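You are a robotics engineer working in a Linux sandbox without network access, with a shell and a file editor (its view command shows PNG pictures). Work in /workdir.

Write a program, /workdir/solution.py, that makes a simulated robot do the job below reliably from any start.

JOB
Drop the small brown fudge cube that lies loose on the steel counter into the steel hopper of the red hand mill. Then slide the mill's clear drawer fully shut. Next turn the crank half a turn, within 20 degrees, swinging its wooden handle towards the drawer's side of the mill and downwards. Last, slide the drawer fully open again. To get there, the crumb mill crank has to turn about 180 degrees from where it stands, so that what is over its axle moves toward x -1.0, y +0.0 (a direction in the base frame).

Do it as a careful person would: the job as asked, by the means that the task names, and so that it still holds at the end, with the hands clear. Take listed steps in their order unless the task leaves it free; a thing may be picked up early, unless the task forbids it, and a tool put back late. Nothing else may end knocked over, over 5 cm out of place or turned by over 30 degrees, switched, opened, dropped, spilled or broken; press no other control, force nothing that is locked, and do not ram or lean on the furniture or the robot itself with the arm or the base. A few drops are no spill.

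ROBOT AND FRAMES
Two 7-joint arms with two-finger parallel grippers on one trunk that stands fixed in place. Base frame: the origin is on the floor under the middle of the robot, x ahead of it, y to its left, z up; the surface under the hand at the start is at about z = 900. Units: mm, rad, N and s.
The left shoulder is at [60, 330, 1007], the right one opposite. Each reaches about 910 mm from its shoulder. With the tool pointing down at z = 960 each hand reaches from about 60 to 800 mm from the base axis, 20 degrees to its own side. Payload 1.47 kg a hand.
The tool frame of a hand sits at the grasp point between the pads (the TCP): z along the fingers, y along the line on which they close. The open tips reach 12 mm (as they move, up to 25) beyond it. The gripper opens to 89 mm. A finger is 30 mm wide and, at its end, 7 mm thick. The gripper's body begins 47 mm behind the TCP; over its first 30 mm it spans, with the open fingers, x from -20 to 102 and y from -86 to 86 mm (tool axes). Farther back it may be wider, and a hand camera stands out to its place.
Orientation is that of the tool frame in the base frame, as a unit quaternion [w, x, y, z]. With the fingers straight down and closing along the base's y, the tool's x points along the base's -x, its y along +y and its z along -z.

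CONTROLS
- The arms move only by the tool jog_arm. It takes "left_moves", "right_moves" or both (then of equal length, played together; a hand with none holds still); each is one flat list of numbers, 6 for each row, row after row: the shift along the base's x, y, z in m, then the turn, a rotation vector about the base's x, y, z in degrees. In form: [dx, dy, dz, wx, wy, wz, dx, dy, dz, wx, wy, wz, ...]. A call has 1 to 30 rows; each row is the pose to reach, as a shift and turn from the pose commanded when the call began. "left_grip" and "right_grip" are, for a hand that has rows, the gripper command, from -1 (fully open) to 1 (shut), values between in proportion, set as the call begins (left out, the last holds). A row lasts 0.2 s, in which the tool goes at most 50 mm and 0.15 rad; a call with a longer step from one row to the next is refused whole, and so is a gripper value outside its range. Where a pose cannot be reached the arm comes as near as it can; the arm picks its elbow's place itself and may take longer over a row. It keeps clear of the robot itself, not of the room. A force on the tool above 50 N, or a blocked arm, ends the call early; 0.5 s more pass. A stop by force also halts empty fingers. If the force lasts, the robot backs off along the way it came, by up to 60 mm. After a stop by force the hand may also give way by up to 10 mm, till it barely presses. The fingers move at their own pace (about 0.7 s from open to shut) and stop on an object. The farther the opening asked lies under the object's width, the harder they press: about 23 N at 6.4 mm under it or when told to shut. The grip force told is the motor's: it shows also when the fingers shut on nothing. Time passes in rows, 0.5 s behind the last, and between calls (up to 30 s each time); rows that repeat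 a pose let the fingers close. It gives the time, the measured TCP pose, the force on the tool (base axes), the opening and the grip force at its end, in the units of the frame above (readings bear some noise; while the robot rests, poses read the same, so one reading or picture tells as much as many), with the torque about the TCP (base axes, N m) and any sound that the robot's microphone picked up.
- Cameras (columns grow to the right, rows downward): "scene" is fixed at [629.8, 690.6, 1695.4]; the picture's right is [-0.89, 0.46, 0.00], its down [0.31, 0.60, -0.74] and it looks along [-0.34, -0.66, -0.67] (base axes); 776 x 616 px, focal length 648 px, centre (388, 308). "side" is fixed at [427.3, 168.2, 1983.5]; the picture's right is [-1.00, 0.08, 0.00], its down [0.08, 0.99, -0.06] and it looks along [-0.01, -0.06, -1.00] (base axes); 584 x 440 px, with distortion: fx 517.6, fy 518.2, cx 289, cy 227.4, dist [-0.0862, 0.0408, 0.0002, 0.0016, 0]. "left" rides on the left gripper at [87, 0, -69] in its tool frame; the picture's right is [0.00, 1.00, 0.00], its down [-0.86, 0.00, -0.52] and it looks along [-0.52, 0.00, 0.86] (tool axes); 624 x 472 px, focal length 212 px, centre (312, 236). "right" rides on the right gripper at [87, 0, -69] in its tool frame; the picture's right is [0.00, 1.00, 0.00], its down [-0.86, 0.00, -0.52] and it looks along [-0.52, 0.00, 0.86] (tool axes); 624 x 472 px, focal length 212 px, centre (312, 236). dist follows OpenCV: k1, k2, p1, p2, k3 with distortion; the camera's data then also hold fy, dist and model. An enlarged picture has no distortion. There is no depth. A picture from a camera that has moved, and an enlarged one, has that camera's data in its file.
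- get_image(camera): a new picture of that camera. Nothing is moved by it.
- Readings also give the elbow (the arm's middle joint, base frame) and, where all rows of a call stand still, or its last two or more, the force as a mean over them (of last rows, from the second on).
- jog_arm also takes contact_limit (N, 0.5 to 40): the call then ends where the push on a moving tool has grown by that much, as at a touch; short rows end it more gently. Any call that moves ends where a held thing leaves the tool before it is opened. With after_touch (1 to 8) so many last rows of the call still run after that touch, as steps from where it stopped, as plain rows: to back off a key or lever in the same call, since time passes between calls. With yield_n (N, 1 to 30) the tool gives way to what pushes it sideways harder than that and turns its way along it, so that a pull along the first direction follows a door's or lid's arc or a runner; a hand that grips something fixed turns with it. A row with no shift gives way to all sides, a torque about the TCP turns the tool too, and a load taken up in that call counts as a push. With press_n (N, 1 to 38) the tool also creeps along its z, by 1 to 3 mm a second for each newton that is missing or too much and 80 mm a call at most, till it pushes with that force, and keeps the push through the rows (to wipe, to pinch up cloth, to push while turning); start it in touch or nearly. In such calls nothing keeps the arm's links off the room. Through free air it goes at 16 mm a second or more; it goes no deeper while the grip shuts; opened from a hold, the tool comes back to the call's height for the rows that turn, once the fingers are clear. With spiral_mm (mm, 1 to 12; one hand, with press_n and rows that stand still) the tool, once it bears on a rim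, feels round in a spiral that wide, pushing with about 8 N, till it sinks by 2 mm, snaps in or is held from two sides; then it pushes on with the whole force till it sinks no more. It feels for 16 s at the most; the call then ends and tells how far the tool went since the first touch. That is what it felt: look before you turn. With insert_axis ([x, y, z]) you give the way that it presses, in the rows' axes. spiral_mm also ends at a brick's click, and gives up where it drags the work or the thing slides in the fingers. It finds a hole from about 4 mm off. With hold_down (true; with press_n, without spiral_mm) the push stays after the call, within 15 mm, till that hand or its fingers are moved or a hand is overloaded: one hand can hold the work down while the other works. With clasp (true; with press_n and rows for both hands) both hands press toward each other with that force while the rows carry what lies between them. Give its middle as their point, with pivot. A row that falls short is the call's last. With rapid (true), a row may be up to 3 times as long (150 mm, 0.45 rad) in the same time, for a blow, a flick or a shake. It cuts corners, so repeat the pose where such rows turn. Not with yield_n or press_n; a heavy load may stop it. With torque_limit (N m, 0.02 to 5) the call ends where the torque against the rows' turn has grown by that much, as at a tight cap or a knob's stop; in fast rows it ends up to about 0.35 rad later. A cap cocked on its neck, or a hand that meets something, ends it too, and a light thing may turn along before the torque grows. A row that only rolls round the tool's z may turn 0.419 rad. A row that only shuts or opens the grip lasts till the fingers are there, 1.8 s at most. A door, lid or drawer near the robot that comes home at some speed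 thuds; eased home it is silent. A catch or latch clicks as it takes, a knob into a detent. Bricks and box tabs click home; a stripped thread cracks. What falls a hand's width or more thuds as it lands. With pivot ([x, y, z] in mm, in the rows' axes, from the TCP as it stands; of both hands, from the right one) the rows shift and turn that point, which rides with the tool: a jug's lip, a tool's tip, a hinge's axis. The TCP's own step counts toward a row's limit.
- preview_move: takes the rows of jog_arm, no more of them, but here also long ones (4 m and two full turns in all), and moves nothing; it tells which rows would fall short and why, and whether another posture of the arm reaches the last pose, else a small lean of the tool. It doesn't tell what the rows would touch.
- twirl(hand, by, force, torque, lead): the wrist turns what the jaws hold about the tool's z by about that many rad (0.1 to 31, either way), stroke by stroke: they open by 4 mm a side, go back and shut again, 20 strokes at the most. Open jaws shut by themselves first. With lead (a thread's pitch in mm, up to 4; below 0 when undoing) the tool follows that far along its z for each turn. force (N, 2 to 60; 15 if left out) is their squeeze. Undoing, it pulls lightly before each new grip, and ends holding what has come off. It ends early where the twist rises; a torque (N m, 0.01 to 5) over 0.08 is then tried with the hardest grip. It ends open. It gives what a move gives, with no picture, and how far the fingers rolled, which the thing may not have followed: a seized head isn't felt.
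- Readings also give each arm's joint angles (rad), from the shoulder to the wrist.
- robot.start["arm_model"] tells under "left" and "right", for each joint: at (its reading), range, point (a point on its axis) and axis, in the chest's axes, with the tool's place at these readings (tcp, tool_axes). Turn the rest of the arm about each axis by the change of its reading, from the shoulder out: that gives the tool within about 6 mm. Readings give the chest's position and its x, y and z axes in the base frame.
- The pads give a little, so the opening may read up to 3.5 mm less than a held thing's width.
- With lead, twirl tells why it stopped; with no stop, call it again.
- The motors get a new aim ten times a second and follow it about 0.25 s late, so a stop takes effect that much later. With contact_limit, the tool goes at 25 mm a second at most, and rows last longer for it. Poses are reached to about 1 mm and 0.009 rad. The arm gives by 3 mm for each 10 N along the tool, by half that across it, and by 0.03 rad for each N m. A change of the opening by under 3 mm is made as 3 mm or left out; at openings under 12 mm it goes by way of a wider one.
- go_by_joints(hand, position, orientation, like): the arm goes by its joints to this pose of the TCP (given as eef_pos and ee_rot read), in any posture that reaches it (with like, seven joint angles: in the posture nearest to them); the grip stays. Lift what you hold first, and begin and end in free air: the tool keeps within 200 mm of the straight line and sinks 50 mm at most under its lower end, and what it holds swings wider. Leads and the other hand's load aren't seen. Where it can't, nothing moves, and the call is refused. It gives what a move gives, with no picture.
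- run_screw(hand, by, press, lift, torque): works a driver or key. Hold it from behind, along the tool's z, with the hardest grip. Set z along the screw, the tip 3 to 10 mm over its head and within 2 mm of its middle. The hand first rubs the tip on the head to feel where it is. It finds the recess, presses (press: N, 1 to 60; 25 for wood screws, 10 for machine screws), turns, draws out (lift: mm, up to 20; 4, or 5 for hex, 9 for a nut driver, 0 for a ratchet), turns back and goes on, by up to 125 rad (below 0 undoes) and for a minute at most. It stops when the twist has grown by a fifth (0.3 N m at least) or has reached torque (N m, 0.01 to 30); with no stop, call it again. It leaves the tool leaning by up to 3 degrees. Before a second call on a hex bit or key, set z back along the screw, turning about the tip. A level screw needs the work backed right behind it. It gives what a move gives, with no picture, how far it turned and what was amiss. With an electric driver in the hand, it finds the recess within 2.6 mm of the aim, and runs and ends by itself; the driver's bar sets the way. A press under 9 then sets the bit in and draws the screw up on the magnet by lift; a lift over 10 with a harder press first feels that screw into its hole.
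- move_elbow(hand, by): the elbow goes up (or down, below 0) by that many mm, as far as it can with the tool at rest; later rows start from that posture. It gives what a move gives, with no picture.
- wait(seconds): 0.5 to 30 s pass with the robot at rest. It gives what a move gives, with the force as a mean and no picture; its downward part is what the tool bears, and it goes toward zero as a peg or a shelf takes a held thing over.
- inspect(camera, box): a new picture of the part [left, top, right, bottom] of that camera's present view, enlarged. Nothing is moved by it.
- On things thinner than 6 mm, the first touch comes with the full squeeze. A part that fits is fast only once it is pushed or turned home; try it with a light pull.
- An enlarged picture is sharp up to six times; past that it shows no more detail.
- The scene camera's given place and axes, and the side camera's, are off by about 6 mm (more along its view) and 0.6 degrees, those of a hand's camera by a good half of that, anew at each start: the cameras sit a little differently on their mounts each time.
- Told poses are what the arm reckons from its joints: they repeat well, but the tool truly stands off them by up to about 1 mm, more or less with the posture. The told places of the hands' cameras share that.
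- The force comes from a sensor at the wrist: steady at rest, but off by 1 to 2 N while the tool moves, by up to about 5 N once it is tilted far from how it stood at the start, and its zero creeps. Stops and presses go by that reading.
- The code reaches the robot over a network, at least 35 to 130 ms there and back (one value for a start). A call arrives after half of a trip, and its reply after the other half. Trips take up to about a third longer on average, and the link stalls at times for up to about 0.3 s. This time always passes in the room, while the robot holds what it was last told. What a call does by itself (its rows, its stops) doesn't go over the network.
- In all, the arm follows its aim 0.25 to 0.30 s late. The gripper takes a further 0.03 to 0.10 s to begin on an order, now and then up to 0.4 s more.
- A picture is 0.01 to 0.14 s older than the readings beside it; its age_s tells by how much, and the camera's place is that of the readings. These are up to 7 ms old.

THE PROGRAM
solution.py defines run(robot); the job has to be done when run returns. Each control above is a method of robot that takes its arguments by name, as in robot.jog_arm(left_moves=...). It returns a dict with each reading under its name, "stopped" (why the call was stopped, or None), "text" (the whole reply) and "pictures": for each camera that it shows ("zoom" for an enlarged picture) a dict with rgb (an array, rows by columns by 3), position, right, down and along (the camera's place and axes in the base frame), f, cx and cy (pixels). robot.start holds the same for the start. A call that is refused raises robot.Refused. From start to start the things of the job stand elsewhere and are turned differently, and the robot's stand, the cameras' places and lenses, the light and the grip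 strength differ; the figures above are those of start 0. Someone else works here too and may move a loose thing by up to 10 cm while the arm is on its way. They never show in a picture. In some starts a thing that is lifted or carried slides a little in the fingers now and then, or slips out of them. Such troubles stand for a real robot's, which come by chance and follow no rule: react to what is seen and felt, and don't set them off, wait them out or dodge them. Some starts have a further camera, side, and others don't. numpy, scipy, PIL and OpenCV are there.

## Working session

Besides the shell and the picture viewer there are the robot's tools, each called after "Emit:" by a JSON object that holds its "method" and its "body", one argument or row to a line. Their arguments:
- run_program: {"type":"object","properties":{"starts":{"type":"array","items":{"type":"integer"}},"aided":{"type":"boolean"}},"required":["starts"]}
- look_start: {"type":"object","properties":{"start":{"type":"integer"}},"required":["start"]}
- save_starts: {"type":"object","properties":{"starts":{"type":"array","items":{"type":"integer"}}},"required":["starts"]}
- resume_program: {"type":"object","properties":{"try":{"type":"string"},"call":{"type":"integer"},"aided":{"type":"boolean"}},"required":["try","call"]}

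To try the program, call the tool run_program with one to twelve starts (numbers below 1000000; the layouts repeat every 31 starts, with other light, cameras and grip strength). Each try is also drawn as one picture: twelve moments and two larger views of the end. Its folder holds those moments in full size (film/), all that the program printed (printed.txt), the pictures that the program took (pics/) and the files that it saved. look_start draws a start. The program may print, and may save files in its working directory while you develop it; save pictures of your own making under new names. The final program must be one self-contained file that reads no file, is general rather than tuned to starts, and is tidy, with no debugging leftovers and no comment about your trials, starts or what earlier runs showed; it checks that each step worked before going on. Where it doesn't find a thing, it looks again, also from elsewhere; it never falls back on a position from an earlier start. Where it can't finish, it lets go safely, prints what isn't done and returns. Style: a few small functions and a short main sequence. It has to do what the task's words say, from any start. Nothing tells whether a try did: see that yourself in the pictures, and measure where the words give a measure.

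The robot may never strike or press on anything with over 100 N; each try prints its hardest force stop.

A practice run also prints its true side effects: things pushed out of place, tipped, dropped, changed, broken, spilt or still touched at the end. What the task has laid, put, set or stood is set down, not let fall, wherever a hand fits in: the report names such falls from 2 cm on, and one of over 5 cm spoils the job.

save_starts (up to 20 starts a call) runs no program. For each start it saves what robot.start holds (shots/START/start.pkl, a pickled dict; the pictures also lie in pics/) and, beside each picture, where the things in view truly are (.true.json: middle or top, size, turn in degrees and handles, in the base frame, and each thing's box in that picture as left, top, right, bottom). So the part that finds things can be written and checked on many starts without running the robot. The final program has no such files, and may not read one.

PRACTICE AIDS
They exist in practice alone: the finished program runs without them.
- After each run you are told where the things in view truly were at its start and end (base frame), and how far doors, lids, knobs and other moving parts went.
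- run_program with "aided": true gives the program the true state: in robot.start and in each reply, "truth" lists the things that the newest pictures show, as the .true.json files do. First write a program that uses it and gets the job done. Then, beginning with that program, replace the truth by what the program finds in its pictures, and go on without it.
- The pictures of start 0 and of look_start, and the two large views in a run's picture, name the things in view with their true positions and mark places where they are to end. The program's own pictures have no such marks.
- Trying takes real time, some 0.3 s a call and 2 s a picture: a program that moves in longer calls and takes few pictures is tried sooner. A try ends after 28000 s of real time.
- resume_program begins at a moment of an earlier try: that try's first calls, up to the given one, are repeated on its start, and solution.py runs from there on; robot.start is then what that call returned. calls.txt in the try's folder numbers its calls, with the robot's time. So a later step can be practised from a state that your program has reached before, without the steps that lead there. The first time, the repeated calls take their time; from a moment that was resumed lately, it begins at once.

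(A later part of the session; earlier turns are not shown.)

Emit:
{"method": "run_program", "body": {
  "starts": [7,14,1,3,9,13,19,20,11,16]
}}

```text
start 7: the program ran to its end; ended at 114 s after 56 calls; force stops 0; side effects: none; picture: runs/013_start7/film.png
truly, at the start (base frame, mm): fudge piece middle [735.0, -100.0, 908.0], turned 87.0 degrees; crumb mill hopper top [730.0, -230.0, 1065.0], turned -90.0 degrees; crumb mill drawer middle [626.0, -230.0, 939.0], slid to 90.0 (shut 0.0, open 90.0); crumb mill crank middle [730.0, -244.0, 1036.0], turned to 0.0 degrees (shut 0.0, open 360.0)
truly, at the end (base frame, mm): fudge piece middle [716.0, -230.0, 1070.0], turned 90.0 degrees; crumb mill hopper top [730.0, -230.0, 1065.0], turned -90.0 degrees; crumb mill drawer middle [626.0, -230.0, 939.0], slid to 89.9 (shut 0.0, open 90.0); crumb mill crank middle [729.0, -244.0, 1024.0], turned to 176.2 degrees (shut 0.0, open 360.0)
truly, parts that move: crumb mill drawer slides from 0 (shut) to 90 (open) mm: 90 at the start, -0 to 90 on the way, 89.9 at the end; crumb mill crank turns from 0 (shut) to 360 (open) degrees: 0 at the start, 0 to 176.2 on the way, 176.2 at the end; induction plate heat dial turns from 210 (shut) to 0 (open) degrees: 210 at the start, 210 to 210 on the way, 210 at the end; citrus press lever turns from 80 (shut) to 0 (open) degrees: 80 at the start, 80 to 80 on the way, 80 at the end; whisk drawer slides from 0 (shut) to 595 (open) mm: 0 at the start, 0 to 0 on the way, 0 at the end
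shut_drawer: the mill was not found
Done.

start 14: the program ran to its end; ended at 155 s after 77 calls; force stops 0; side effects: none; picture: runs/013_start14/film.png
truly, at the start (base frame, mm): fudge piece middle [503.0, 228.0, 908.0], turned -107.0 degrees; crumb mill hopper top [530.0, 20.0, 1065.0], turned -90.0 degrees; crumb mill drawer middle [426.0, 20.0, 939.0], slid to 90.0 (shut 0.0, open 90.0); crumb mill crank middle [530.0, 6.0, 1036.0], turned to 0.0 degrees (shut 0.0, open 360.0); crumb mill middle [530.0, 20.0, 1017.0], turned -90.0 degrees
truly, at the end (base frame, mm): fudge piece middle [505.0, 16.0, 1071.0], turned -90.0 degrees; crumb mill hopper top [530.0, 20.0, 1065.0], turned -90.0 degrees; crumb mill drawer middle [426.0, 20.0, 939.0], slid to 90.0 (shut 0.0, open 90.0); crumb mill crank middle [529.0, 6.0, 1024.0], turned to 175.1 degrees (shut 0.0, open 360.0); juice beaker middle [428.0, -350.0, 937.0], turned 180.0 degrees; induction plate heat dial middle [489.0, 340.0, 937.0], turned to 210.0 degrees (shut 210.0, open 0.0); citrus press lever middle [665.0, -540.0, 1280.0], turned to 80.0 degrees (shut 80.0, open 0.0)
truly, parts that move: crumb mill drawer slides from 0 (shut) to 90 (open) mm: 90 at the start, -0 to 90 on the way, 90 at the end; crumb mill crank turns from 0 (shut) to 360 (open) degrees: 0 at the start, 0 to 175.1 on the way, 175.1 at the end; induction plate heat dial turns from 210 (shut) to 0 (open) degrees: 210 at the start, 210 to 210 on the way, 210 at the end; citrus press lever turns from 80 (shut) to 0 (open) degrees: 80 at the start, 80 to 80 on the way, 80 at the end; whisk drawer slides from 0 (shut) to 595 (open) mm: 0 at the start, 0 to 0 on the way, 0 at the end
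feed_hopper: the fingers missed the cube
Done.

start 1: the program ran to its end; ended at 108 s after 49 calls; force stops 0; side effects: none; picture: runs/013_start1/film.png
truly, at the start (base frame, mm): fudge piece middle [386.0, 200.0, 908.0], turned -116.0 degrees; crumb mill hopper top [580.0, 20.0, 1065.0], turned -90.0 degrees; crumb mill drawer middle [476.0, 20.0, 939.0], slid to 90.0 (shut 0.0, open 90.0); crumb mill crank middle [580.0, 6.0, 1036.0], turned to 0.0 degrees (shut 0.0, open 360.0); crumb mill middle [580.0, 20.0, 1017.0], turned -90.0 degrees
truly, at the end (base frame, mm): fudge piece middle [557.0, 16.0, 1069.0], turned 180.0 degrees; crumb mill hopper top [580.0, 20.0, 1065.0], turned -90.0 degrees; crumb mill drawer middle [476.0, 20.0, 939.0], slid to 89.9 (shut 0.0, open 90.0); crumb mill crank middle [580.0, 6.0, 1024.0], turned to 179.6 degrees (shut 0.0, open 360.0); juice beaker middle [478.0, -350.0, 937.0], turned 180.0 degrees; induction plate heat dial middle [539.0, 340.0, 937.0], turned to 210.0 degrees (shut 210.0, open 0.0)
truly, parts that move: crumb mill drawer slides from 0 (shut) to 90 (open) mm: 90 at the start, -0 to 90 on the way, 89.9 at the end; crumb mill crank turns from 0 (shut) to 360 (open) degrees: 0 at the start, 0 to 179.6 on the way, 179.6 at the end; induction plate heat dial turns from 210 (shut) to 0 (open) degrees: 210 at the start, 210 to 210 on the way, 210 at the end; sugar cupboard door turns from 0 (shut) to 110 (open) degrees: 0 at the start, 0 to 0 on the way, 0 at the end; citrus press lever turns from 80 (shut) to 0 (open) degrees: 80 at the start, 80 to 80 on the way, 80 at the end; whisk drawer slides from 0 (shut) to 595 (open) mm: 0 at the start, 0 to 0 on the way, 0 at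 the end
Done.

start 3: the program ran to its end; ended at 113 s after 49 calls; force stops 0; side effects: none; picture: runs/013_start3/film.png
truly, at the start (base frame, mm): fudge piece middle [376.0, 173.0, 908.0], turned -34.0 degrees; crumb mill hopper top [530.0, 70.0, 1065.0], turned -90.0 degrees; crumb mill drawer middle [426.0, 70.0, 939.0], slid to 90.0 (shut 0.0, open 90.0); crumb mill crank middle [530.0, 56.0, 1036.0], turned to 0.0 degrees (shut 0.0, open 360.0); crumb mill middle [530.0, 70.0, 1017.0], turned -90.0 degrees
truly, at the end (base frame, mm): fudge piece middle [516.0, 84.0, 1070.0], turned 0.0 degrees; crumb mill hopper top [530.0, 70.0, 1065.0], turned -90.0 degrees; crumb mill drawer middle [426.0, 70.0, 939.0], slid to 90.0 (shut 0.0, open 90.0); crumb mill crank middle [530.0, 56.0, 1024.0], turned to 180.2 degrees (shut 0.0, open 360.0); juice beaker middle [428.0, -300.0, 937.0], turned 180.0 degrees; citrus press lever middle [665.0, -490.0, 1280.0], turned to 80.0 degrees (shut 80.0, open 0.0); induction plate heat dial middle [489.0, 390.0, 937.0], turned to 210.0 degrees (shut 210.0, open 0.0)
truly, parts that move: crumb mill drawer slides from 0 (shut) to 90 (open) mm: 90 at the start, -0 to 90 on the way, 90 at the end; crumb mill crank turns from 0 (shut) to 360 (open) degrees: 0 at the start, 0 to 180.2 on the way, 180.2 at the end; induction plate heat dial turns from 210 (shut) to 0 (open) degrees: 210 at the start, 210 to 210 on the way, 210 at the end; citrus press lever turns from 80 (shut) to 0 (open) degrees: 80 at the start, 80 to 80 on the way, 80 at the end; sugar cupboard door turns from 0 (shut) to 110 (open) degrees: 0 at the start, 0 to 0 on the way, 0 at the end; whisk drawer slides from 0 (shut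) to 595 (open) mm: 0 at the start, 0 to 0 on the way, 0 at the end
Done.

start 9: the program ran to its end; ended at 112 s after 49 calls; force stops 0; side effects: none; picture: runs/013_start9/film.png
truly, at the start (base frame, mm): fudge piece middle [411.0, 168.0, 908.0], turned -156.0 degrees; crumb mill hopper top [530.0, 70.0, 1065.0], turned -90.0 degrees; crumb mill drawer middle [426.0, 70.0, 939.0], slid to 90.0 (shut 0.0, open 90.0); crumb mill crank middle [530.0, 56.0, 1036.0], turned to 0.0 degrees (shut 0.0, open 360.0); crumb mill middle [530.0, 70.0, 1017.0], turned -90.0 degrees
truly, at the end (base frame, mm): fudge piece middle [505.0, 92.0, 1071.0], turned 180.0 degrees; crumb mill hopper top [530.0, 70.0, 1065.0], turned -90.0 degrees; crumb mill drawer middle [426.0, 70.0, 939.0], slid to 90.0 (shut 0.0, open 90.0); crumb mill crank middle [530.0, 56.0, 1024.0], turned to 176.3 degrees (shut 0.0, open 360.0); juice beaker middle [428.0, -300.0, 937.0], turned 180.0 degrees; citrus press lever middle [665.0, -490.0, 1280.0], turned to 80.0 degrees (shut 80.0, open 0.0); induction plate heat dial middle [489.0, 390.0, 937.0], turned to 210.0 degrees (shut 210.0, open 0.0)
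truly, parts that move: crumb mill drawer slides from 0 (shut) to 90 (open) mm: 90 at the start, -0 to 90 on the way, 90 at the end; crumb mill crank turns from 0 (shut) to 360 (open) degrees: 0 at the start, 0 to 176.3 on the way, 176.3 at the end; induction plate heat dial turns from 210 (shut) to 0 (open) degrees: 210 at the start, 210 to 210 on the way, 210 at the end; citrus press lever turns from 80 (shut) to 0 (open) degrees: 80 at the start, 80 to 80 on the way, 80 at the end; sugar cupboard door turns from 0 (shut) to 110 (open) degrees: 0 at the start, 0 to 0 on the way, 0 at the end; whisk drawer slides from 0 (shut) to 595 (open) mm: 0 at the start, 0 to 0 on the way, 0 at the end
Done.

start 13: the program ran to its end; ended at 111 s after 49 calls; force stops 0; side effects: none; picture: runs/013_start13/film.png
truly, at the start (base frame, mm): fudge piece middle [351.0, 164.0, 908.0], turned -172.0 degrees; crumb mill hopper top [530.0, 70.0, 1065.0], turned -90.0 degrees; crumb mill drawer middle [426.0, 70.0, 939.0], slid to 90.0 (shut 0.0, open 90.0); crumb mill crank middle [530.0, 56.0, 1036.0], turned to 0.0 degrees (shut 0.0, open 360.0)
truly, at the end (base frame, mm): fudge piece middle [507.0, 78.0, 1069.0], turned 180.0 degrees; crumb mill hopper top [530.0, 70.0, 1065.0], turned -90.0 degrees; crumb mill drawer middle [426.0, 70.0, 939.0], slid to 90.0 (shut 0.0, open 90.0); crumb mill crank middle [529.0, 56.0, 1024.0], turned to 174.0 degrees (shut 0.0, open 360.0); juice beaker middle [428.0, -300.0, 937.0], turned 180.0 degrees; citrus press lever middle [665.0, -490.0, 1280.0], turned to 80.0 degrees (shut 80.0, open 0.0); induction plate heat dial middle [489.0, 390.0, 937.0], turned to 210.0 degrees (shut 210.0, open 0.0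)
truly, parts that move: crumb mill drawer slides from 0 (shut) to 90 (open) mm: 90 at the start, -0 to 90 on the way, 90 at the end; crumb mill crank turns from 0 (shut) to 360 (open) degrees: 0 at the start, 0 to 174 on the way, 174 at the end; induction plate heat dial turns from 210 (shut) to 0 (open) degrees: 210 at the start, 210 to 210 on the way, 210 at the end; citrus press lever turns from 80 (shut) to 0 (open) degrees: 80 at the start, 80 to 80 on the way, 80 at the end; sugar cupboard door turns from 0 (shut) to 110 (open) degrees: 0 at the start, 0 to 0 on the way, 0 at the end; whisk drawer slides from 0 (shut) to 595 (open) mm: 0 at the start, 0 to 0 on the way, 0 at the end
Done.

start 19: the program ran to its end; ended at 107 s after 49 calls; force stops 0; side effects: none; picture: runs/013_start19/film.png
truly, at the start (base frame, mm): fudge piece middle [483.0, 152.0, 908.0], turned -60.0 degrees; crumb mill hopper top [580.0, 20.0, 1065.0], turned -90.0 degrees; crumb mill drawer middle [476.0, 20.0, 939.0], slid to 90.0 (shut 0.0, open 90.0); crumb mill crank middle [580.0, 6.0, 1036.0], turned to 0.0 degrees (shut 0.0, open 360.0); crumb mill middle [580.0, 20.0, 1017.0], turned -90.0 degrees
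truly, at the end (base frame, mm): fudge piece middle [567.0, 45.0, 1070.0], turned 0.0 degrees; crumb mill hopper top [580.0, 20.0, 1065.0], turned -90.0 degrees; crumb mill drawer middle [476.0, 20.0, 939.0], slid to 90.0 (shut 0.0, open 90.0); crumb mill crank middle [579.0, 6.0, 1024.0], turned to 171.7 degrees (shut 0.0, open 360.0); juice beaker middle [478.0, -350.0, 937.0], turned 180.0 degrees; induction plate heat dial middle [539.0, 340.0, 937.0], turned to 210.0 degrees (shut 210.0, open 0.0)
truly, parts that move: crumb mill drawer slides from 0 (shut) to 90 (open) mm: 90 at the start, -0 to 90 on the way, 90 at the end; crumb mill crank turns from 0 (shut) to 360 (open) degrees: 0 at the start, 0 to 171.7 on the way, 171.7 at the end; induction plate heat dial turns from 210 (shut) to 0 (open) degrees: 210 at the start, 210 to 210 on the way, 210 at the end; sugar cupboard door turns from 0 (shut) to 110 (open) degrees: 0 at the start, 0 to 0 on the way, 0 at the end; citrus press lever turns from 80 (shut) to 0 (open) degrees: 80 at the start, 80 to 80 on the way, 80 at the end; whisk drawer slides from 0 (shut) to 595 (open) mm: 0 at the start, 0 to 0 on the way, 0 at the end
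Done.

start 20: the program ran to its end; ended at 158 s after 77 calls; force stops 0; side effects: none; picture: runs/013_start20/film.png
truly, at the start (base frame, mm): fudge piece middle [465.0, 174.0, 908.0], turned -134.0 degrees; crumb mill hopper top [580.0, 70.0, 1065.0], turned -90.0 degrees; crumb mill drawer middle [476.0, 70.0, 939.0], slid to 90.0 (shut 0.0, open 90.0); crumb mill crank middle [580.0, 57.0, 1036.0], turned to 0.0 degrees (shut 0.0, open 360.0)
truly, at the end (base frame, mm): fudge piece middle [557.0, 70.0, 1069.0], turned -90.0 degrees; crumb mill hopper top [580.0, 70.0, 1065.0], turned -90.0 degrees; crumb mill drawer middle [477.0, 70.0, 939.0], slid to 89.7 (shut 0.0, open 90.0); crumb mill crank middle [580.0, 57.0, 1024.0], turned to 178.9 degrees (shut 0.0, open 360.0); juice beaker middle [478.0, -300.0, 937.0], turned -180.0 degrees; induction plate heat dial middle [539.0, 390.0, 937.0], turned to 210.0 degrees (shut 210.0, open 0.0); citrus press lever middle [715.0, -490.0, 1280.0], turned to 80.0 degrees (shut 80.0, open 0.0)
truly, parts that move: crumb mill drawer slides from 0 (shut) to 90 (open) mm: 90 at the start, -0 to 90 on the way, 89.7 at the end; crumb mill crank turns from 0 (shut) to 360 (open) degrees: 0 at the start, 0 to 178.9 on the way, 178.9 at the end; induction plate heat dial turns from 210 (shut) to 0 (open) degrees: 210 at the start, 210 to 210 on the way, 210 at the end; citrus press lever turns from 80 (shut) to 0 (open) degrees: 80 at the start, 80 to 80 on the way, 80 at the end; sugar cupboard door turns from 0 (shut) to 110 (open) degrees: 0 at the start, 0 to 0 on the way, 0 at the end; whisk drawer slides from 0 (shut) to 595 (open) mm: 0 at the start, 0 to 0 on the way, 0 at the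 end
feed_hopper: the fingers missed the cube
Done.

start 11: the program ran to its end; ended at 118 s after 49 calls; force stops 0; side effects: none; picture: runs/013_start11/film.png
truly, at the start (base frame, mm): fudge piece middle [693.0, 191.0, 908.0], turned -155.0 degrees; crumb mill hopper top [530.0, 20.0, 1065.0], turned -90.0 degrees; crumb mill drawer middle [426.0, 20.0, 939.0], slid to 90.0 (shut 0.0, open 90.0); crumb mill crank middle [530.0, 6.0, 1036.0], turned to 0.0 degrees (shut 0.0, open 360.0); crumb mill middle [530.0, 20.0, 1017.0], turned -90.0 degrees
truly, at the end (base frame, mm): fudge piece middle [551.0, 19.0, 1069.0], turned 11.0 degrees; crumb mill hopper top [530.0, 20.0, 1065.0], turned -90.0 degrees; crumb mill drawer middle [426.0, 20.0, 939.0], slid to 90.0 (shut 0.0, open 90.0); crumb mill crank middle [530.0, 6.0, 1024.0], turned to 175.7 degrees (shut 0.0, open 360.0); juice beaker middle [428.0, -350.0, 937.0], turned 180.0 degrees; induction plate heat dial middle [489.0, 340.0, 937.0], turned to 210.0 degrees (shut 210.0, open 0.0); citrus press lever middle [665.0, -540.0, 1280.0], turned to 80.0 degrees (shut 80.0, open 0.0)
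truly, parts that move: crumb mill drawer slides from 0 (shut) to 90 (open) mm: 90 at the start, -0 to 90 on the way, 90 at the end; crumb mill crank turns from 0 (shut) to 360 (open) degrees: 0 at the start, 0 to 175.7 on the way, 175.7 at the end; induction plate heat dial turns from 210 (shut) to 0 (open) degrees: 210 at the start, 210 to 210 on the way, 210 at the end; citrus press lever turns from 80 (shut) to 0 (open) degrees: 80 at the start, 80 to 80 on the way, 80 at the end; whisk drawer slides from 0 (shut) to 595 (open) mm: 0 at the start, 0 to 0 on the way, 0 at the end
Done.

start 16: the program ran to its end; ended at 192 s after 102 calls; force stops 0; side effects: none; picture: runs/013_start16/film.png
truly, at the start (base frame, mm): fudge piece middle [619.0, 243.0, 908.0], turned -142.0 degrees; crumb mill drawer middle [476.0, 20.0, 939.0], slid to 90.0 (shut 0.0, open 90.0); crumb mill crank middle [580.0, 6.0, 1036.0], turned to 0.0 degrees (shut 0.0, open 360.0); crumb mill middle [580.0, 20.0, 1017.0], turned -90.0 degrees
truly, at the end (base frame, mm): fudge piece middle [559.0, 43.0, 1073.0], turned 25.0 degrees; crumb mill hopper top [580.0, 20.0, 1065.0], turned -90.0 degrees; crumb mill drawer middle [477.0, 20.0, 939.0], slid to 89.8 (shut 0.0, open 90.0); crumb mill crank middle [580.0, 6.0, 1024.0], turned to 178.8 degrees (shut 0.0, open 360.0); juice beaker middle [478.0, -350.0, 937.0], turned 180.0 degrees; induction plate heat dial middle [539.0, 340.0, 937.0], turned to 210.0 degrees (shut 210.0, open 0.0)
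truly, parts that move: crumb mill drawer slides from 0 (shut) to 90 (open) mm: 90 at the start, -0 to 90 on the way, 89.8 at the end; crumb mill crank turns from 0 (shut) to 360 (open) degrees: 0 at the start, 0 to 178.8 on the way, 178.8 at the end; induction plate heat dial turns from 210 (shut) to 0 (open) degrees: 210 at the start, 210 to 210 on the way, 210 at the end; citrus press lever turns from 80 (shut) to 0 (open) degrees: 80 at the start, 80 to 80 on the way, 80 at the end; whisk drawer slides from 0 (shut) to 595 (open) mm: 0 at the start, 0 to 0 on the way, 0 at the end
feed_hopper: the fingers missed the cube
feed_hopper: the left arm was stopped on its way
Done.
```

```bash
cd /workdir && wc -l main.py && cat main.py
```

```text
708 main.py
"""Drop the fudge cube into the hand mill, shut the drawer, crank half a turn, open the drawer.

Lengths are in mm and angles in degrees, but for joint angles (rad). The mill's frame stands on
the counter under the hopper, with the drawer on its -x side and the crank on its -y side.
"""
from collections import namedtuple
from itertools import product

import cv2
import numpy as np
from scipy.ndimage import map_coordinates
from scipy.optimize import minimize
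from scipy.spatial.transform import Rotation

def dev(*a): print(*a, file=open("log.txt", "a"))  # DEV
X, Y, Z = np.eye(3)
COUNTER = 900.0
TRAVEL_HEIGHT = COUNTER + 290
HOVER = 85
TRIES = 10

# The mill, in its own frame. Boxes are (lowest corner, highest corner).
BODY = [((-80, -80, 0), (80, 80, 10)), ((-70, -73, 0), (70, 73, 162)),
        ((-58, -62, 160), (-50, 62, 235)), ((50, -62, 160), (58, 62, 235)),
        ((-58, -62, 160), (58, -54, 235)), ((-58, 54, 160), (58, 62, 235))]
DRAWER = [((-197, -60, 0), (-70, 60, 78))]
CRANK = [((-12, -170, 115), (12, -73, 212))]
WHOLE_MILL = BODY + DRAWER + CRANK
SCREWS = np.array([(-66.3, y, z) for z in (145, 100) for y in (-61, 61)], float)
RED_POINTS = np.array(list(product((-55, 0, 55), (-58, 0, 58), (20, 60, 100, 140))), float)
HOPPER_FLOOR = 165
BAR_SHUT, BAR_OPEN, BAR_HEIGHT = -100, -190, 50
AXLE_HEIGHT, CRANK_RADIUS, HANDLE_RADIUS, HANDLE_SPAN = 130, 70, 11, (-167, -103)
CUBE_SIZES = ((22, 22, 16), (22, 16, 22))

# The hand, in the tool frame. Balls are (x, y, z, radius), with the fingers PICK_OPENING apart.
PICK_OPENING, HOOK_OPENING, FINGER_REACH = 38, 25, 24
WRIST_SETBACK, WRIST_REACH = 247, 715
CAMERA_PLACE = np.array([87, 0, -69])
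VIEW_AHEAD = [132, 0, 492, 272]
FINGERS = np.array([(x, s * y, z, r) for s in (-1, 1) for x, y, z, r in (
    (-12, 23, 20, 4), (12, 23, 20, 4), (0, 26, 9, 9), (-7, 29, -18, 10), (7, 29, -18, 10))], float)
HAND = np.array([(x, s * y, z, r) for s in (-1, 1) for x, y, z, r in (
    (0, 45, -35, 9), (0, 60, -47, 9), (-12, 40, -56, 11), (12, 40, -56, 11), (0, 26, -74, 27),
    (0, 19, -108, 34), (0, 5, -150, 44), (0, 0, -195, 45), (0, 0, -250, 50),
    (-45, 7, -90, 16), (-45, 7, -110, 16), (60, 0, -103, 12), (94, 0, -78, 24))], float)
WHOLE_HAND = np.vstack([FINGERS, HAND])

Cube = namedtuple("Cube", "match place yaw size")


class Setback(Exception):
    """A step did not go as it should; it may be tried again."""


# ---------------------------------------------------------------- geometry

def turn(axis, degrees):
    return Rotation.from_rotvec(np.radians(degrees) * np.asarray(axis, float))


def fingers_down(yaw):
    """The tool pointing down; at yaw 0 its camera is on the -x side, at -90 on the +y side."""
    return turn(Z, yaw) * turn(Y, 180)


class Pose(namedtuple("Pose", "p r")):
    """A place and an orientation, in the base frame unless it is put into another with *."""

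    def at(self, points):
        return self.p + np.asarray(points, float) @ self.r.as_matrix().T

    def local(self, points):
        return (points - self.p) @ self.r.as_matrix()

    def back(self, distance):
        return Pose(self.at([0, 0, -distance]), self.r)

    def raised(self):
        return Pose(np.r_[self.p[:2], max(self.p[2], TRAVEL_HEIGHT)], self.r)

    def __mul__(self, other):
        return Pose(self.at(other.p), self.r * other.r)


def holding(point, place, r):
    """The tool pose of orientation r that has this point of the tool frame at that place."""
    return Pose(np.asarray(place, float) - r.apply(point), r)


def steps_along(poses, step):
    """Evenly spaced poses on the straight lines from the first pose through the others."""
    steps = []
    for a, b in zip(poses, poses[1:]):
        shift, twist = b.p - a.p, (b.r * a.r.inv()).as_rotvec()
        count = int(max(np.linalg.norm(shift) / step, np.linalg.norm(twist) / 0.13)) + 1
        steps += [Pose(a.p + shift * k, Rotation.from_rotvec(twist * k) * a.r)
                  for k in np.arange(1, count + 1) / count]
    return steps


def balls_at(pose, balls):
    return np.c_[pose.at(balls[:, :3]), balls[:, 3]]


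def gap_to(mill, boxes, balls):
    """The least distance between these balls and these boxes of the mill."""
    low, high = np.array(boxes, float).transpose(1, 0, 2)
    centres = mill.local(balls[:, :3])[:, None]
    outside = np.linalg.norm(centres - np.clip(centres, low, high), axis=2)
    return (outside - balls[:, 3:]).min()


def gap_along(mill, first, last):
    """The least distance between the mill and a hand that goes straight from one pose to the other."""
    balls = balls_at(first, WHOLE_HAND)
    return gap_to(mill, WHOLE_MILL, np.vstack([balls + np.r_[last.p - first.p, 0] * k for k in np.linspace(0, 1, 9)]))


# ---------------------------------------------------------------- pictures

def project(pic, points):
    """Column and row of points in a picture; far outside it for points behind the camera."""
    rays = points - pic["position"]
    depth = np.maximum(rays @ pic["along"], 1.0)
    return np.stack([pic["cx"] - 0.5 + pic["f"] * (rays @ pic["right"]) / depth,
                     pic["cy"] - 0.5 + pic["f"] * (rays @ pic["down"]) / depth], axis=-1)


def on_level(pic, pixel, height):
    """The point at this height that a pixel shows."""
    ray = (pic["along"] * pic["f"] + pic["right"] * (pixel[0] + 0.5 - pic["cx"])
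           + pic["down"] * (pixel[1] + 0.5 - pic["cy"]))
    return pic["position"] + ray * (height - pic["position"][2]) / min(ray[2], -1e-6)


def sample(pic, image, points):
    return map_coordinates(image, np.moveaxis(project(pic, points)[..., ::-1], -1, 0), order=1)


def hsv(pic):
    """Hue (-180 to 180), saturation and brightness, with the greys' colour cast taken out."""
    rgb = cv2.GaussianBlur(pic["rgb"].astype(np.float32) / 255, (0, 0), 0.7)
    top, bottom = rgb.max(axis=2), rgb.min(axis=2)
    greys = rgb[(top - bottom < 0.2 * top) & (top > 0.3) & (top < 0.9)]
    if len(greys):
        cast = np.median(greys, axis=0)
        rgb *= cast.mean() / cast
    hue, saturation, value = cv2.split(cv2.cvtColor(rgb, cv2.COLOR_RGB2HSV))
    return (hue + 180) % 360 - 180, saturation, value


def redness(pic):
    hue, saturation, value = hsv(pic)
    return saturation * (abs(hue + 2) < 14) * (value > 0.15)


def brown(pic, least_saturation):
    hue, saturation, value = hsv(pic)
    return ((hue > 11) & (hue < 46) & (saturation > least_saturation) & (value > 0.1)).astype("uint8")


def outline_match(pic, mask, corners):
    """The mask's share inside the outline of a convex solid, less its share just outside."""
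    hull = cv2.convexHull(project(pic, corners).astype(np.float32))[:, 0]
    middle = hull.mean(axis=0)
    side = int(min(1.5 * np.ptp(hull, axis=0).max(), 600)) + 3
    patch = cv2.getRectSubPix(mask * 255, (side, side), tuple(middle)) / 255
    inner, outer = (cv2.fillConvexPoly(np.zeros((side, side), "uint8"),
                                       np.int32(16 * ((hull - middle) * k + (side - 1) / 2)), 1, shift=4) > 0
                    for k in (0.95, 1.45))
    ring = outer & ~inner
    return patch[inner].mean() - patch[ring].sum() / max(ring.sum(), 1)


def red_votes(pics, places):
    """For each place, how much of a mill standing there would look red in the pictures."""
    points = places[:, None] + RED_POINTS
    return sum(sample(pic, np.float32(redness(pic) > 0.4), points).mean(axis=1) for pic in pics)


def mill_roughly(pics):
    places = np.array(list(product(range(250, 950, 10), range(-600, 600, 10), [COUNTER])))
    votes = red_votes(pics, places)
    return Pose(places[votes > votes.max() - 0.05].mean(axis=0), turn(Z, 0)) if votes.max() > 0.4 else None


def mill_by_screws(pic):
    """The mill's pose from the four bare screws in its red front, or None."""
    red = cv2.GaussianBlur(np.minimum(redness(pic), 0.5), (0, 0), 1.5)
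    rings = np.array([turn(X, angle).apply(radius * Z) for radius in (2, 6) for angle in range(0, 360, 45)])

    def contrast(x_y_z_yaw):
        """How much redder than each screw's head the paint is on each side of it."""
        points = Pose(x_y_z_yaw[:3], turn(Z, x_y_z_yaw[3])).at(SCREWS[:, None] + rings)
        heads, paint = np.split(sample(pic, red, points), 2, axis=1)
        return paint - heads.mean(axis=1, keepdims=True)

    _, _, stats, centres = cv2.connectedComponentsWithStats(np.uint8(red < 0.25), connectivity=4)
    holes = [on_level(pic, centre, COUNTER + SCREWS[0, 2]) for centre in centres[stats[:, cv2.CC_STAT_AREA] < 400]]
    fits = []
    for a, b in product(holes, repeat=2):
        yaw = np.degrees(np.arctan2(a[0] - b[0], b[1] - a[1]))
        if abs(yaw) < 45 and abs(np.linalg.norm(b - a) - 2 * SCREWS[1, 1]) < 8:
            first = np.r_[a - turn(Z, yaw).apply(SCREWS[0]), yaw]
            fit = minimize(lambda v: -contrast(v).mean(), first, method="Nelder-Mead",
                           options={"initial_simplex": first + np.eye(5, 4), "xatol": 0.05}).x
            fits.append((np.sort(contrast(fit))[:, :5].mean(axis=1).min(), *fit))
    dev("mill", np.round(sorted(fits)[::-1][:1], 2).tolist())  # DEV
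    match, x, y, z, yaw = max(fits, default=np.zeros(5))
    return Pose(np.array([x, y, COUNTER]), turn(Z, yaw)) if match > 0.15 and abs(z - COUNTER) < 12 else None


def cube_corners(place, yaw, size):
    return place + turn(Z, yaw).apply(np.array(list(product((-0.5, 0.5), repeat=3))) * size)


def brown_blobs(pic, height):
    """The brown mask, and where its blobs of about the cube's area would lie at this height."""
    mask = cv2.morphologyEx(brown(pic, 0.36), cv2.MORPH_CLOSE, np.ones((3, 3), "uint8"))
    _, _, stats, centres = cv2.connectedComponentsWithStats(mask)
    blobs = []
    for area, centre in zip(stats[1:, cv2.CC_STAT_AREA], centres[1:]):
        place = on_level(pic, centre, height)
        outline = cv2.convexHull(project(pic, cube_corners(place, 20, CUBE_SIZES[0])).astype(np.float32))
        if area > 15 and 0.3 < area / (cv2.contourArea(outline) + 1) < 1.8:
            blobs.append(centre)
    return mask, blobs


def cubes_in(pic, mill):
    """What could be the cube on the counter in this picture, the best match first."""
    mask, blobs = brown_blobs(pic, COUNTER + 8)
    cubes = []
    for centre in blobs:
        fits = []
        for size in CUBE_SIZES:
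            place = on_level(pic, centre, COUNTER + size[2] / 2)
            if np.linalg.norm(place - mill.p) < 700 and abs(mill.local(place)[:2]).max() > 80:
                fits += [Cube(outline_match(pic, mask, cube_corners(place, yaw, size)), place, yaw, size)
                         for yaw in range(0, 90 if size[0] == size[1] else 180, 4)]
        cubes += sorted(fits, key=lambda cube: -cube.match)[:1]
    dev("cubes", [(round(float(c.match), 2), c.place.round().tolist(), c.yaw, c.size[1]) for c in sorted(cubes, key=lambda c: -c.match)[:3]])  # DEV
    return sorted((cube for cube in cubes if cube.match > 0.5), key=lambda cube: -cube.match)


def cube_in_hopper(pic, mill):
    """Whether a good part of the cube's area, in square mm, is brown on the hopper's floor."""
    floor = mill.at(list(product(range(-38, 39), range(-42, 43), [HOPPER_FLOOR + 8])))
    dev("hopper", sample(pic, brown(pic, 0.36), floor).sum())  # DEV
    return sample(pic, brown(pic, 0.36), floor).sum() > 220


def on_crank_circle(angle, y, radius=CRANK_RADIUS):
    return AXLE_HEIGHT * Z + y * Y + turn(-Y, angle).apply(radius * Z)


def crank_angle(pic, mill):
    """How far the wooden handle stands from the top, towards the drawer's side, or None."""
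    mask = brown(pic, 0.2)
    rim = np.array([turn(Y, a).apply(HANDLE_RADIUS * Z) for a in range(0, 360, 30)])
    match, angle = max((outline_match(pic, mask, mill.at(np.vstack(
        [on_crank_circle(angle, y) + rim for y in HANDLE_SPAN]))), angle) for angle in range(-90, 270, 2))
    dev("crank", round(match, 2), angle)  # DEV
    return angle if match > 0.35 else None


def rooms_around(pic, cube):
    """Two functions that tell how far points are, seen from above, from dark things and from any edge."""
    half = 160
    grid = np.stack(np.meshgrid(*[np.arange(-half, half + 1.0)] * 2, [-cube.size[2] / 2], indexing="ij"), -1)
    value, red = (sample(pic, image, cube.place + grid[:, :, 0]) for image in (hsv(pic)[2], redness(pic)))
    value = cv2.GaussianBlur(cv2.morphologyEx(value, cv2.MORPH_OPEN, np.ones((7, 7))), (0, 0), 1.5)
    away = np.linalg.norm(grid[:, :, 0, :2], axis=2)
    bare = np.median(value[(away > 24) & (away < 45)])
    unknown = (away > 24) & (cv2.dilate(red, np.ones((13, 13))) < 0.4)

    def room_from(things):
        room = cv2.distanceTransform(np.uint8(~(things & unknown)), cv2.DIST_L2, 5)
        return lambda points: map_coordinates(room, (points - cube.place)[:, :2].T + half, order=1)

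    return room_from(value < 0.5 * bare), room_from(np.hypot(*np.gradient(value)) > 0.035 * bare)


# ---------------------------------------------------------------- one arm

class Arm:
    """One arm: its readings, its moves, and a model of its joints to check routes beforehand."""

    def __init__(self, robot, name):
        self.robot, self.name = robot, name
        self.side = 1 if name == "left" else -1
        model, chest = robot.start["arm_model"][name], np.array(robot.start["chest position"])
        self.model_angles, self.ranges = np.array(model["at"]), np.array(model["range"])
        self.points, self.axes = model["point"] + chest, np.array(model["axis"])
        self.model_tool = Pose(model["tcp"] + chest, Rotation.from_matrix(np.transpose(model["tool_axes"])))
        self.home = Pose(np.array([300, 330 * self.side, 1300.0]), fingers_down(90 * self.side))
        self.read(robot.start)

    def read(self, reply):
        self.joints = np.array(reply[f"{self.name}_joint angles"])
        self.width, self.squeeze = reply[f"{self.name}_gripper_width"], reply[f"{self.name}_gripper_force"]
        self.pose = self.aim = Pose(np.array(reply[f"{self.name}_eef_pos"]),
                                    Rotation.from_quat(np.roll(reply[f"{self.name}_ee_rot"], -1)))
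        dev("  ", self.name[0], reply["t"], self.pose.p, "F", reply[f"{self.name}_ft_force"], "w", self.width, self.squeeze, "q", self.joints.round(2), (reply["stopped"] or "")[:90])  # DEV

    def look(self):
        return self.robot.inspect(camera=self.name, box=VIEW_AHEAD)["pictures"]["zoom"]

    def move(self, route, step=40, opening=None, touch=None):
        """Follow the route; with touch (N), only until so much push is felt. True if it got there."""
        options = {} if touch is None else {"contact_limit": touch}
        if opening is not None:
            options[f"{self.name}_grip"] = float(np.clip(1 - opening / 44.5, -1, 1))
        steps = steps_along([self.aim, *route], step)
        for first in range(0, len(steps), 30):
            rows = steps[first:first + 30]
            options[f"{self.name}_moves"] = [float(v) for row in rows for v in np.r_[
< truncated lines 321-383 >
...se
        return True

    def choose(self, routes, mill, to_touch=False):
        """The first of the routes that is within reach and keeps clear of the mill, or None.

        With to_touch, the fingers and the mill's moving parts need not keep clear.
        """
        boxes, hand = (BODY, HAND) if to_touch else (WHOLE_MILL, WHOLE_HAND)
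        return next((route for route in routes if self.can_follow(route, mill, boxes, hand)), None)

    def leaning(self, place, lean, yaw):
        """Fingers down, leant towards the shoulder; yaw turns the camera from there inwards."""
        away = place - self.points[0]
        bearing = np.degrees(np.arctan2(away[1], away[0]))
        return turn(Z, bearing) * turn(-Y, lean) * fingers_down(yaw * self.side)


# ---------------------------------------------------------------- routes

def need(thing, lack):
    if thing is None:
        raise Setback(lack)
    return thing


def top_views(arm, place, distance):
    """Routes to poses from which the hand's camera looks down on a place."""
    for lean, yaw in product((0, 15, 30, 45), (90, 50, 130)):
        eye = place - distance * arm.leaning(place, lean / 3, yaw).apply(Z)
        r = arm.leaning(place, lean, yaw)
        yield [arm.pose.raised(), holding(CAMERA_PLACE - 25 * X, eye, r).raised()]


def front_views(arm, mill, eye):
    """Routes to poses with the hand's camera at this place of the mill's frame, looking ahead."""
    for lean in (30, 40, 20):
        yield [arm.pose.raised(), mill * holding(CAMERA_PLACE, eye, turn(-Y, lean) * fingers_down(-90))]


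def grasp_pose(cube, yaw, tilt, roll):
    """Fingers astride the cube, their lowest corner just over the counter."""
    r = fingers_down(yaw) * turn(X, roll) * turn(Y, tilt)
    tips = r.apply([(x, y, FINGER_REACH) for x in (-15, 15) for y in (-26, 26)])
    pose = holding([-tilt / 4, 0, 17], cube.place, r)
    return Pose(np.r_[pose.p[:2], COUNTER + 2.5 - tips[:, 2].min()], r)


def alike(a, b):
    """Whether two grasps put the fingers in much the same places."""
    across, along = np.sum(a.r.apply([Y, Z]) * b.r.apply([Y, Z]), axis=1)
    return np.linalg.norm(a.p - b.p) < 20 and abs(across) > 0.9 and along > 0.9


def pick_routes(arm, mill, cube, rooms):
    """Routes down to the cube, the most upright, square and roomy first."""
    rated = []
    for quarter, skew, tilt, roll in product(range(4), (0, -20, 20), range(-40, 41, 10), range(-20, 21, 10)):
        grasp = grasp_pose(cube, cube.yaw + 90 * quarter + skew, tilt, roll)
        hover = grasp.back(HOVER)
        balls = balls_at(grasp, WHOLE_HAND)
        lows = (balls[balls[:, 2] - balls[:, 3] < COUNTER + height] for height in (75, 58))
        dark_gap, edge_gap = ((room(low[:, :3]) - low[:, 3]).min() for room, low in zip(rooms, lows))
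        cost = (0.3 * abs(tilt) + 0.7 * abs(roll) + 0.7 * abs(skew) + (grasp.r * arm.home.r.inv()).magnitude()
                - min(dark_gap, 15) - 0.4 * min(edge_gap, 10))
        gap = gap_along(mill, hover, grasp)
        for nearer in (0, 150):
            high = Pose(hover.p - nearer * X, hover.r).raised()
            if gap > 3 and gap_along(mill, high, hover) > 14:
                rated.append((cost - min(gap, 14) + 0.01 * nearer, [arm.pose.raised(), high, hover, grasp]))
    return [route for _, route in sorted(rated, key=lambda pair: pair[0])]


def carry_routes(arm, mill, side):
    """Routes up beside the mill, away from the open drawer, and down into the hopper's mouth."""
    yaws = sorted(range(0, 271, 30),
                  key=lambda yaw: (arm.leaning(mill.p, 0, yaw) * arm.pose.r.inv()).magnitude())
    for lean, drop in ((0, 18), (15, 18), (15, 28), (30, 18), (30, 28), (40, 28), (50, 38)):
        for (x, y), yaw in product(((0, 160), (-90, 150), (-40, 220), (-170, 190)), yaws):
            r = arm.leaning(mill.p, lean, yaw)
            inside = holding([0, 0, 19], mill.at([0, 0, HOPPER_FLOOR + 8 + drop]), r)
            above = Pose(inside.p + (58 - drop) * Z, r).back(40)
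            yield [Pose(above.p + mill.r.apply([x, side * y, 0]), r), above, inside]


def drawer_routes(arm, mill, entry, end, height):
    """Routes that set one fingertip down at entry and slide it along the runner to end."""
    for slant, lean in product((0, 15, -15, 25, -25), (40, 45, 35, 50)):
        r = turn(-Y, lean) * fingers_down(90 * arm.side) * turn(Y, slant)
        tip = [-slant / 3, -arm.side * HOOK_OPENING / 2, FINGER_REACH]
        start, stop = (mill * holding(tip, [x, 0, height], r) for x in (entry, end))
        yield [start.back(45), start, stop, stop.back(70)]


def crank_routes(mill, start, end):
    """Routes on which the shut fingertips follow the handle round its circle, pushing it."""
    lag = 15 * np.sign(end - start)
    angles = [*np.linspace(start - 2 * lag, end - lag, int(abs(end - start) / 6) + 4), end - 1.7 * lag]
    for lean, slant in ((10, 40), (20, 35), (30, 30), (35, 25)):
        r = turn(-Y, lean) * turn(X, slant) * fingers_down(-90)
        arc = [mill * holding([-10.5, 0, 19.6], on_crank_circle(angle, -140, CRANK_RADIUS + 3), r)
               for angle in angles]
        yield [arc[0].back(80), *arc, arc[-1].back(110)]


# ---------------------------------------------------------------- the job

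def put_back(arm, grasp):
    """Set the held cube down where it was taken from."""
    hover = grasp.back(HOVER)
    if arm.pose.p[2] > hover.p[2] + 20:
        arm.move([arm.pose.raised(), hover.raised(), hover], step=25)
    arm.move([grasp], step=5, touch=4)
    arm.grip(PICK_OPENING)


class Job:
    def __init__(self, robot):
        self.robot = robot
        self.left, self.right = Arm(robot, "left"), Arm(robot, "right")
        self.overview = [pic for pic in robot.start["pictures"].values() if "dist" not in pic]
        self.mill = mill_roughly(self.overview)
        self.blocked_grasps = []
        self.crank_goal = None
        self.drawer_is_shut = False
        self.felt_offset = 0.0

    def use(self, arm):
        (self.right if arm is self.left else self.left).park()
        return arm

    def park(self):
        self.left.park()
        self.right.park()

    def nearest_first(self, place):
        return sorted((self.left, self.right), key=lambda arm: np.linalg.norm(place - arm.points[0]))

    def look_round(self, *cameras):
        return [self.robot.get_image(camera=name)["pictures"][name] for name in cameras]

    def locate_mill(self):
        """Find the mill afresh by its screws, from a second and third place if need be."""
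        arm = self.use(self.right)
        for eye in ((-280, 30, 300), (-290, 0, 370), (-250, 40, 340)):
            route = self.mill and arm.choose(front_views(arm, self.mill, eye), self.mill)
            if route:
                arm.go(route)
                found = mill_by_screws(arm.look())
                if found:
                    moved = np.linalg.norm(found.p - self.mill.p) > 40
                    self.mill = found
                    if not moved:
                        return found
                    continue
            self.mill = mill_roughly(self.look_round("scene", "left", "right")) or self.mill
        raise Setback("the mill was not found")

    def view_from_above(self, place, distance):
        for arm in self.nearest_first(place):
            route = arm.choose(top_views(arm, place, distance), self.mill)
            if route:
                self.use(arm).go(route)
                return arm
        return None

    def hopper_is_fed(self):
        arm = self.view_from_above(self.mill.at([0, 0, HOPPER_FLOOR]), 195)
        return cube_in_hopper(need(arm, "the hopper is out of reach").look(), self.mill)

    def find_cube(self):
        """The cube as seen from above, with that picture: at the likely places first, then all round."""
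        pics, self.overview = self.overview or self.look_round("scene", "left", "right"), None
        sightings = [cube for pic in pics for cube in cubes_in(pic, self.mill)]
        likely = sorted(sightings, key=lambda cube: -sum(
            other.match ** 4 for other in sightings if np.linalg.norm(other.place - cube.place) < 30))
        places = [cube.place for cube in likely[:3]] + [self.mill.at([x, y, 8]) for x, y in (
            (-60, 190), (120, 170), (-100, 420), (-150, -170), (100, -170))]
        for _ in range(10):
            if not places:
                break
            place = places.pop(0)
            arm = self.view_from_above(place, 350)
            if arm:
                pic = arm.look()
                for cube in cubes_in(pic, self.mill)[:1] or cubes_in(*self.look_round(arm.name), self.mill)[:1]:
                    if np.linalg.norm(cube.place - place) > 45:
                        places.insert(0, cube.place)
                    elif cube.match > 0.65:
                        return cube, pic
        raise Setback("the cube was not found")

    def hover_over_cube(self):
        """Bring an arm that also reaches the hopper over the cube; give the arm and its grasp."""
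        cube, pic = self.find_cube()
        rooms = rooms_around(pic, cube)
        for arm in self.nearest_first(cube.place):
            if arm.choose(([arm.pose.raised(), *route[1:]] for route in carry_routes(arm, self.mill, 1)), self.mill):
                route = arm.choose((route for route in pick_routes(arm, self.mill, cube, rooms) if not any(
                    alike(route[-1], grasp) for grasp in self.blocked_grasps)), self.mill)
                if route:
                    break
        else:
            raise Setback("no arm reaches both the cube and the hopper")
        *approach, grasp = route
        dev("grasp", arm.name, grasp.p.round(1), grasp.r.apply(Z).round(2), grasp.r.apply(X).round(2))  # DEV
        self.use(arm).go(approach, opening=PICK_OPENING)
        for seen in cubes_in(arm.look(), self.mill):
            shift = (seen.place - cube.place) * [1, 1, 0]
            if np.linalg.norm(shift) < 14 and abs((seen.yaw - cube.yaw + 45) % 90 - 45) < 17:
                return arm, Pose(grasp.p + shift, grasp.r)
        raise Setback("the cube is no longer where it was")

    def take_cube(self, arm, grasp):
        """Go down round the cube and close, a little further each time, until it is gently held."""
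        if not arm.move([grasp], step=5, touch=5):
            self.blocked_grasps.append(grasp)
            raise Setback("the way down to the cube is blocked")
        for opening in (20.3, 19.6, 18.9, 14.3, 13.6, 12.9):
            arm.grip(opening)
            if arm.squeeze > 2.5:
                return
            arm.grip(opening + 6)
        raise Setback("the fingers missed the cube")

    def feed_hopper(self):
        mill = self.locate_mill()
        if self.overview is None and self.hopper_is_fed():
            return
        arm, grasp = self.hover_over_cube()
        beside, above, inside = need(arm.choose(carry_routes(arm, mill, np.sign(mill.local(grasp.p)[1])), mill),
                                     "there is no way into the hopper")
        dev("carry", inside.p.round(1), inside.r.apply(Z).round(2), inside.r.apply(X).round(2))  # DEV
        self.take_cube(arm, grasp)
        try:
            arm.go([grasp.back(HOVER), beside, above], step=25)
            arm.go([inside], step=5, touch=6)
        except Setback:
            if arm.holds():
                put_back(arm, grasp)
            raise
        arm.grip(arm.width + 8)
        arm.go([above])
        if not self.hopper_is_fed():
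            raise Setback("the cube is not in the hopper")

    def mill_as_felt(self):
        """The mill's pose as seen afresh, corrected by what the touch on the shut drawer has told."""
        return self.locate_mill() * Pose(self.felt_offset * X, turn(Z, 0))

    def slide_drawer(self, entry, end, height):
        """Slide the drawer to its stop with one fingertip; give how far beyond end the stop was felt."""
        mill = self.mill_as_felt()
        for arm in (self.right, self.left):
            route = arm.choose(drawer_routes(arm, mill, entry, end, height), mill, to_touch=True)
            if route:
                break
        above, start, stop, _ = need(route, "the drawer is out of reach")
        way = mill.r.apply(X) * np.sign(end - entry)
        self.use(arm).go([above], opening=HOOK_OPENING)
        arm.go([start], step=5, touch=5)
        arm.move([Pose(stop.p - 12 * way, stop.r)], step=5, touch=6)
        stopped = not arm.move([Pose(stop.p + 12 * way, stop.r)], step=0.8, touch=4)
        miss = (arm.pose.p - stop.p) @ way
        dev("drawer miss", round(miss, 1), stopped)  # DEV
        slack = Pose(stop.p + (miss - 5) * way, stop.r)
        arm.go([slack], step=2.5)
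        arm.go([slack.back(70)], step=15)
        if not stopped or abs(miss) > 10:
            raise Setback("the drawer did not meet its stop")
        return miss

    def shut_drawer(self):
        self.felt_offset += self.slide_drawer(BAR_OPEN - 24, BAR_SHUT - 10, BAR_HEIGHT - 12)
        self.drawer_is_shut = True

    def open_drawer(self):
        if not self.drawer_is_shut:
            self.shut_drawer()
        self.drawer_is_shut = False
        self.slide_drawer(BAR_SHUT + 17, BAR_OPEN + 12, BAR_HEIGHT - 6)

    def read_crank(self):
        for eye in ((-130, -120, 370), (-190, -130, 350)):
            route = self.right.choose(front_views(self.right, self.mill, eye), self.mill)
            if route:
                self.right.go(route)
                angle = crank_angle(self.right.look(), self.mill)
                if angle is not None:
                    return angle
        raise Setback("the crank's handle was not found")

    def turn_crank(self):
        mill, arm = self.mill_as_felt(), self.right
        angle = self.read_crank()
        if self.crank_goal is None:
            self.crank_goal = angle + 180
        if abs(angle - self.crank_goal) > 10:
            route = need(arm.choose(crank_routes(mill, angle, self.crank_goal), mill, to_touch=True),
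                         "the crank is out of reach")
            arm.go(route[:1], opening=0)
            arm.go(route[1:2], step=5, touch=5)
            arm.go(route[2:-1], step=5, touch=12)
            arm.go(route[-1:])
            if abs(self.read_crank() - self.crank_goal) > 10:
                raise Setback("the crank is not at half a turn")


def succeeds(job, step):
    for _ in range(TRIES):
        try:
            step()
            return True
        except (Setback, job.robot.Refused) as trouble:
            print(f"{step.__name__}: {trouble}")
            dev(f"!! {step.__name__}: {trouble}")  # DEV
            job.park()
    return False


def run(robot):
    job = Job(robot)
    job.park()
    steps = [job.feed_hopper, job.shut_drawer, job.turn_crank, job.open_drawer]
    while steps and succeeds(job, steps[0]):
        steps.pop(0)
    job.park()
    print("Not done: " + ", ".join(step.__name__ for step in steps) if steps else "Done.")
```

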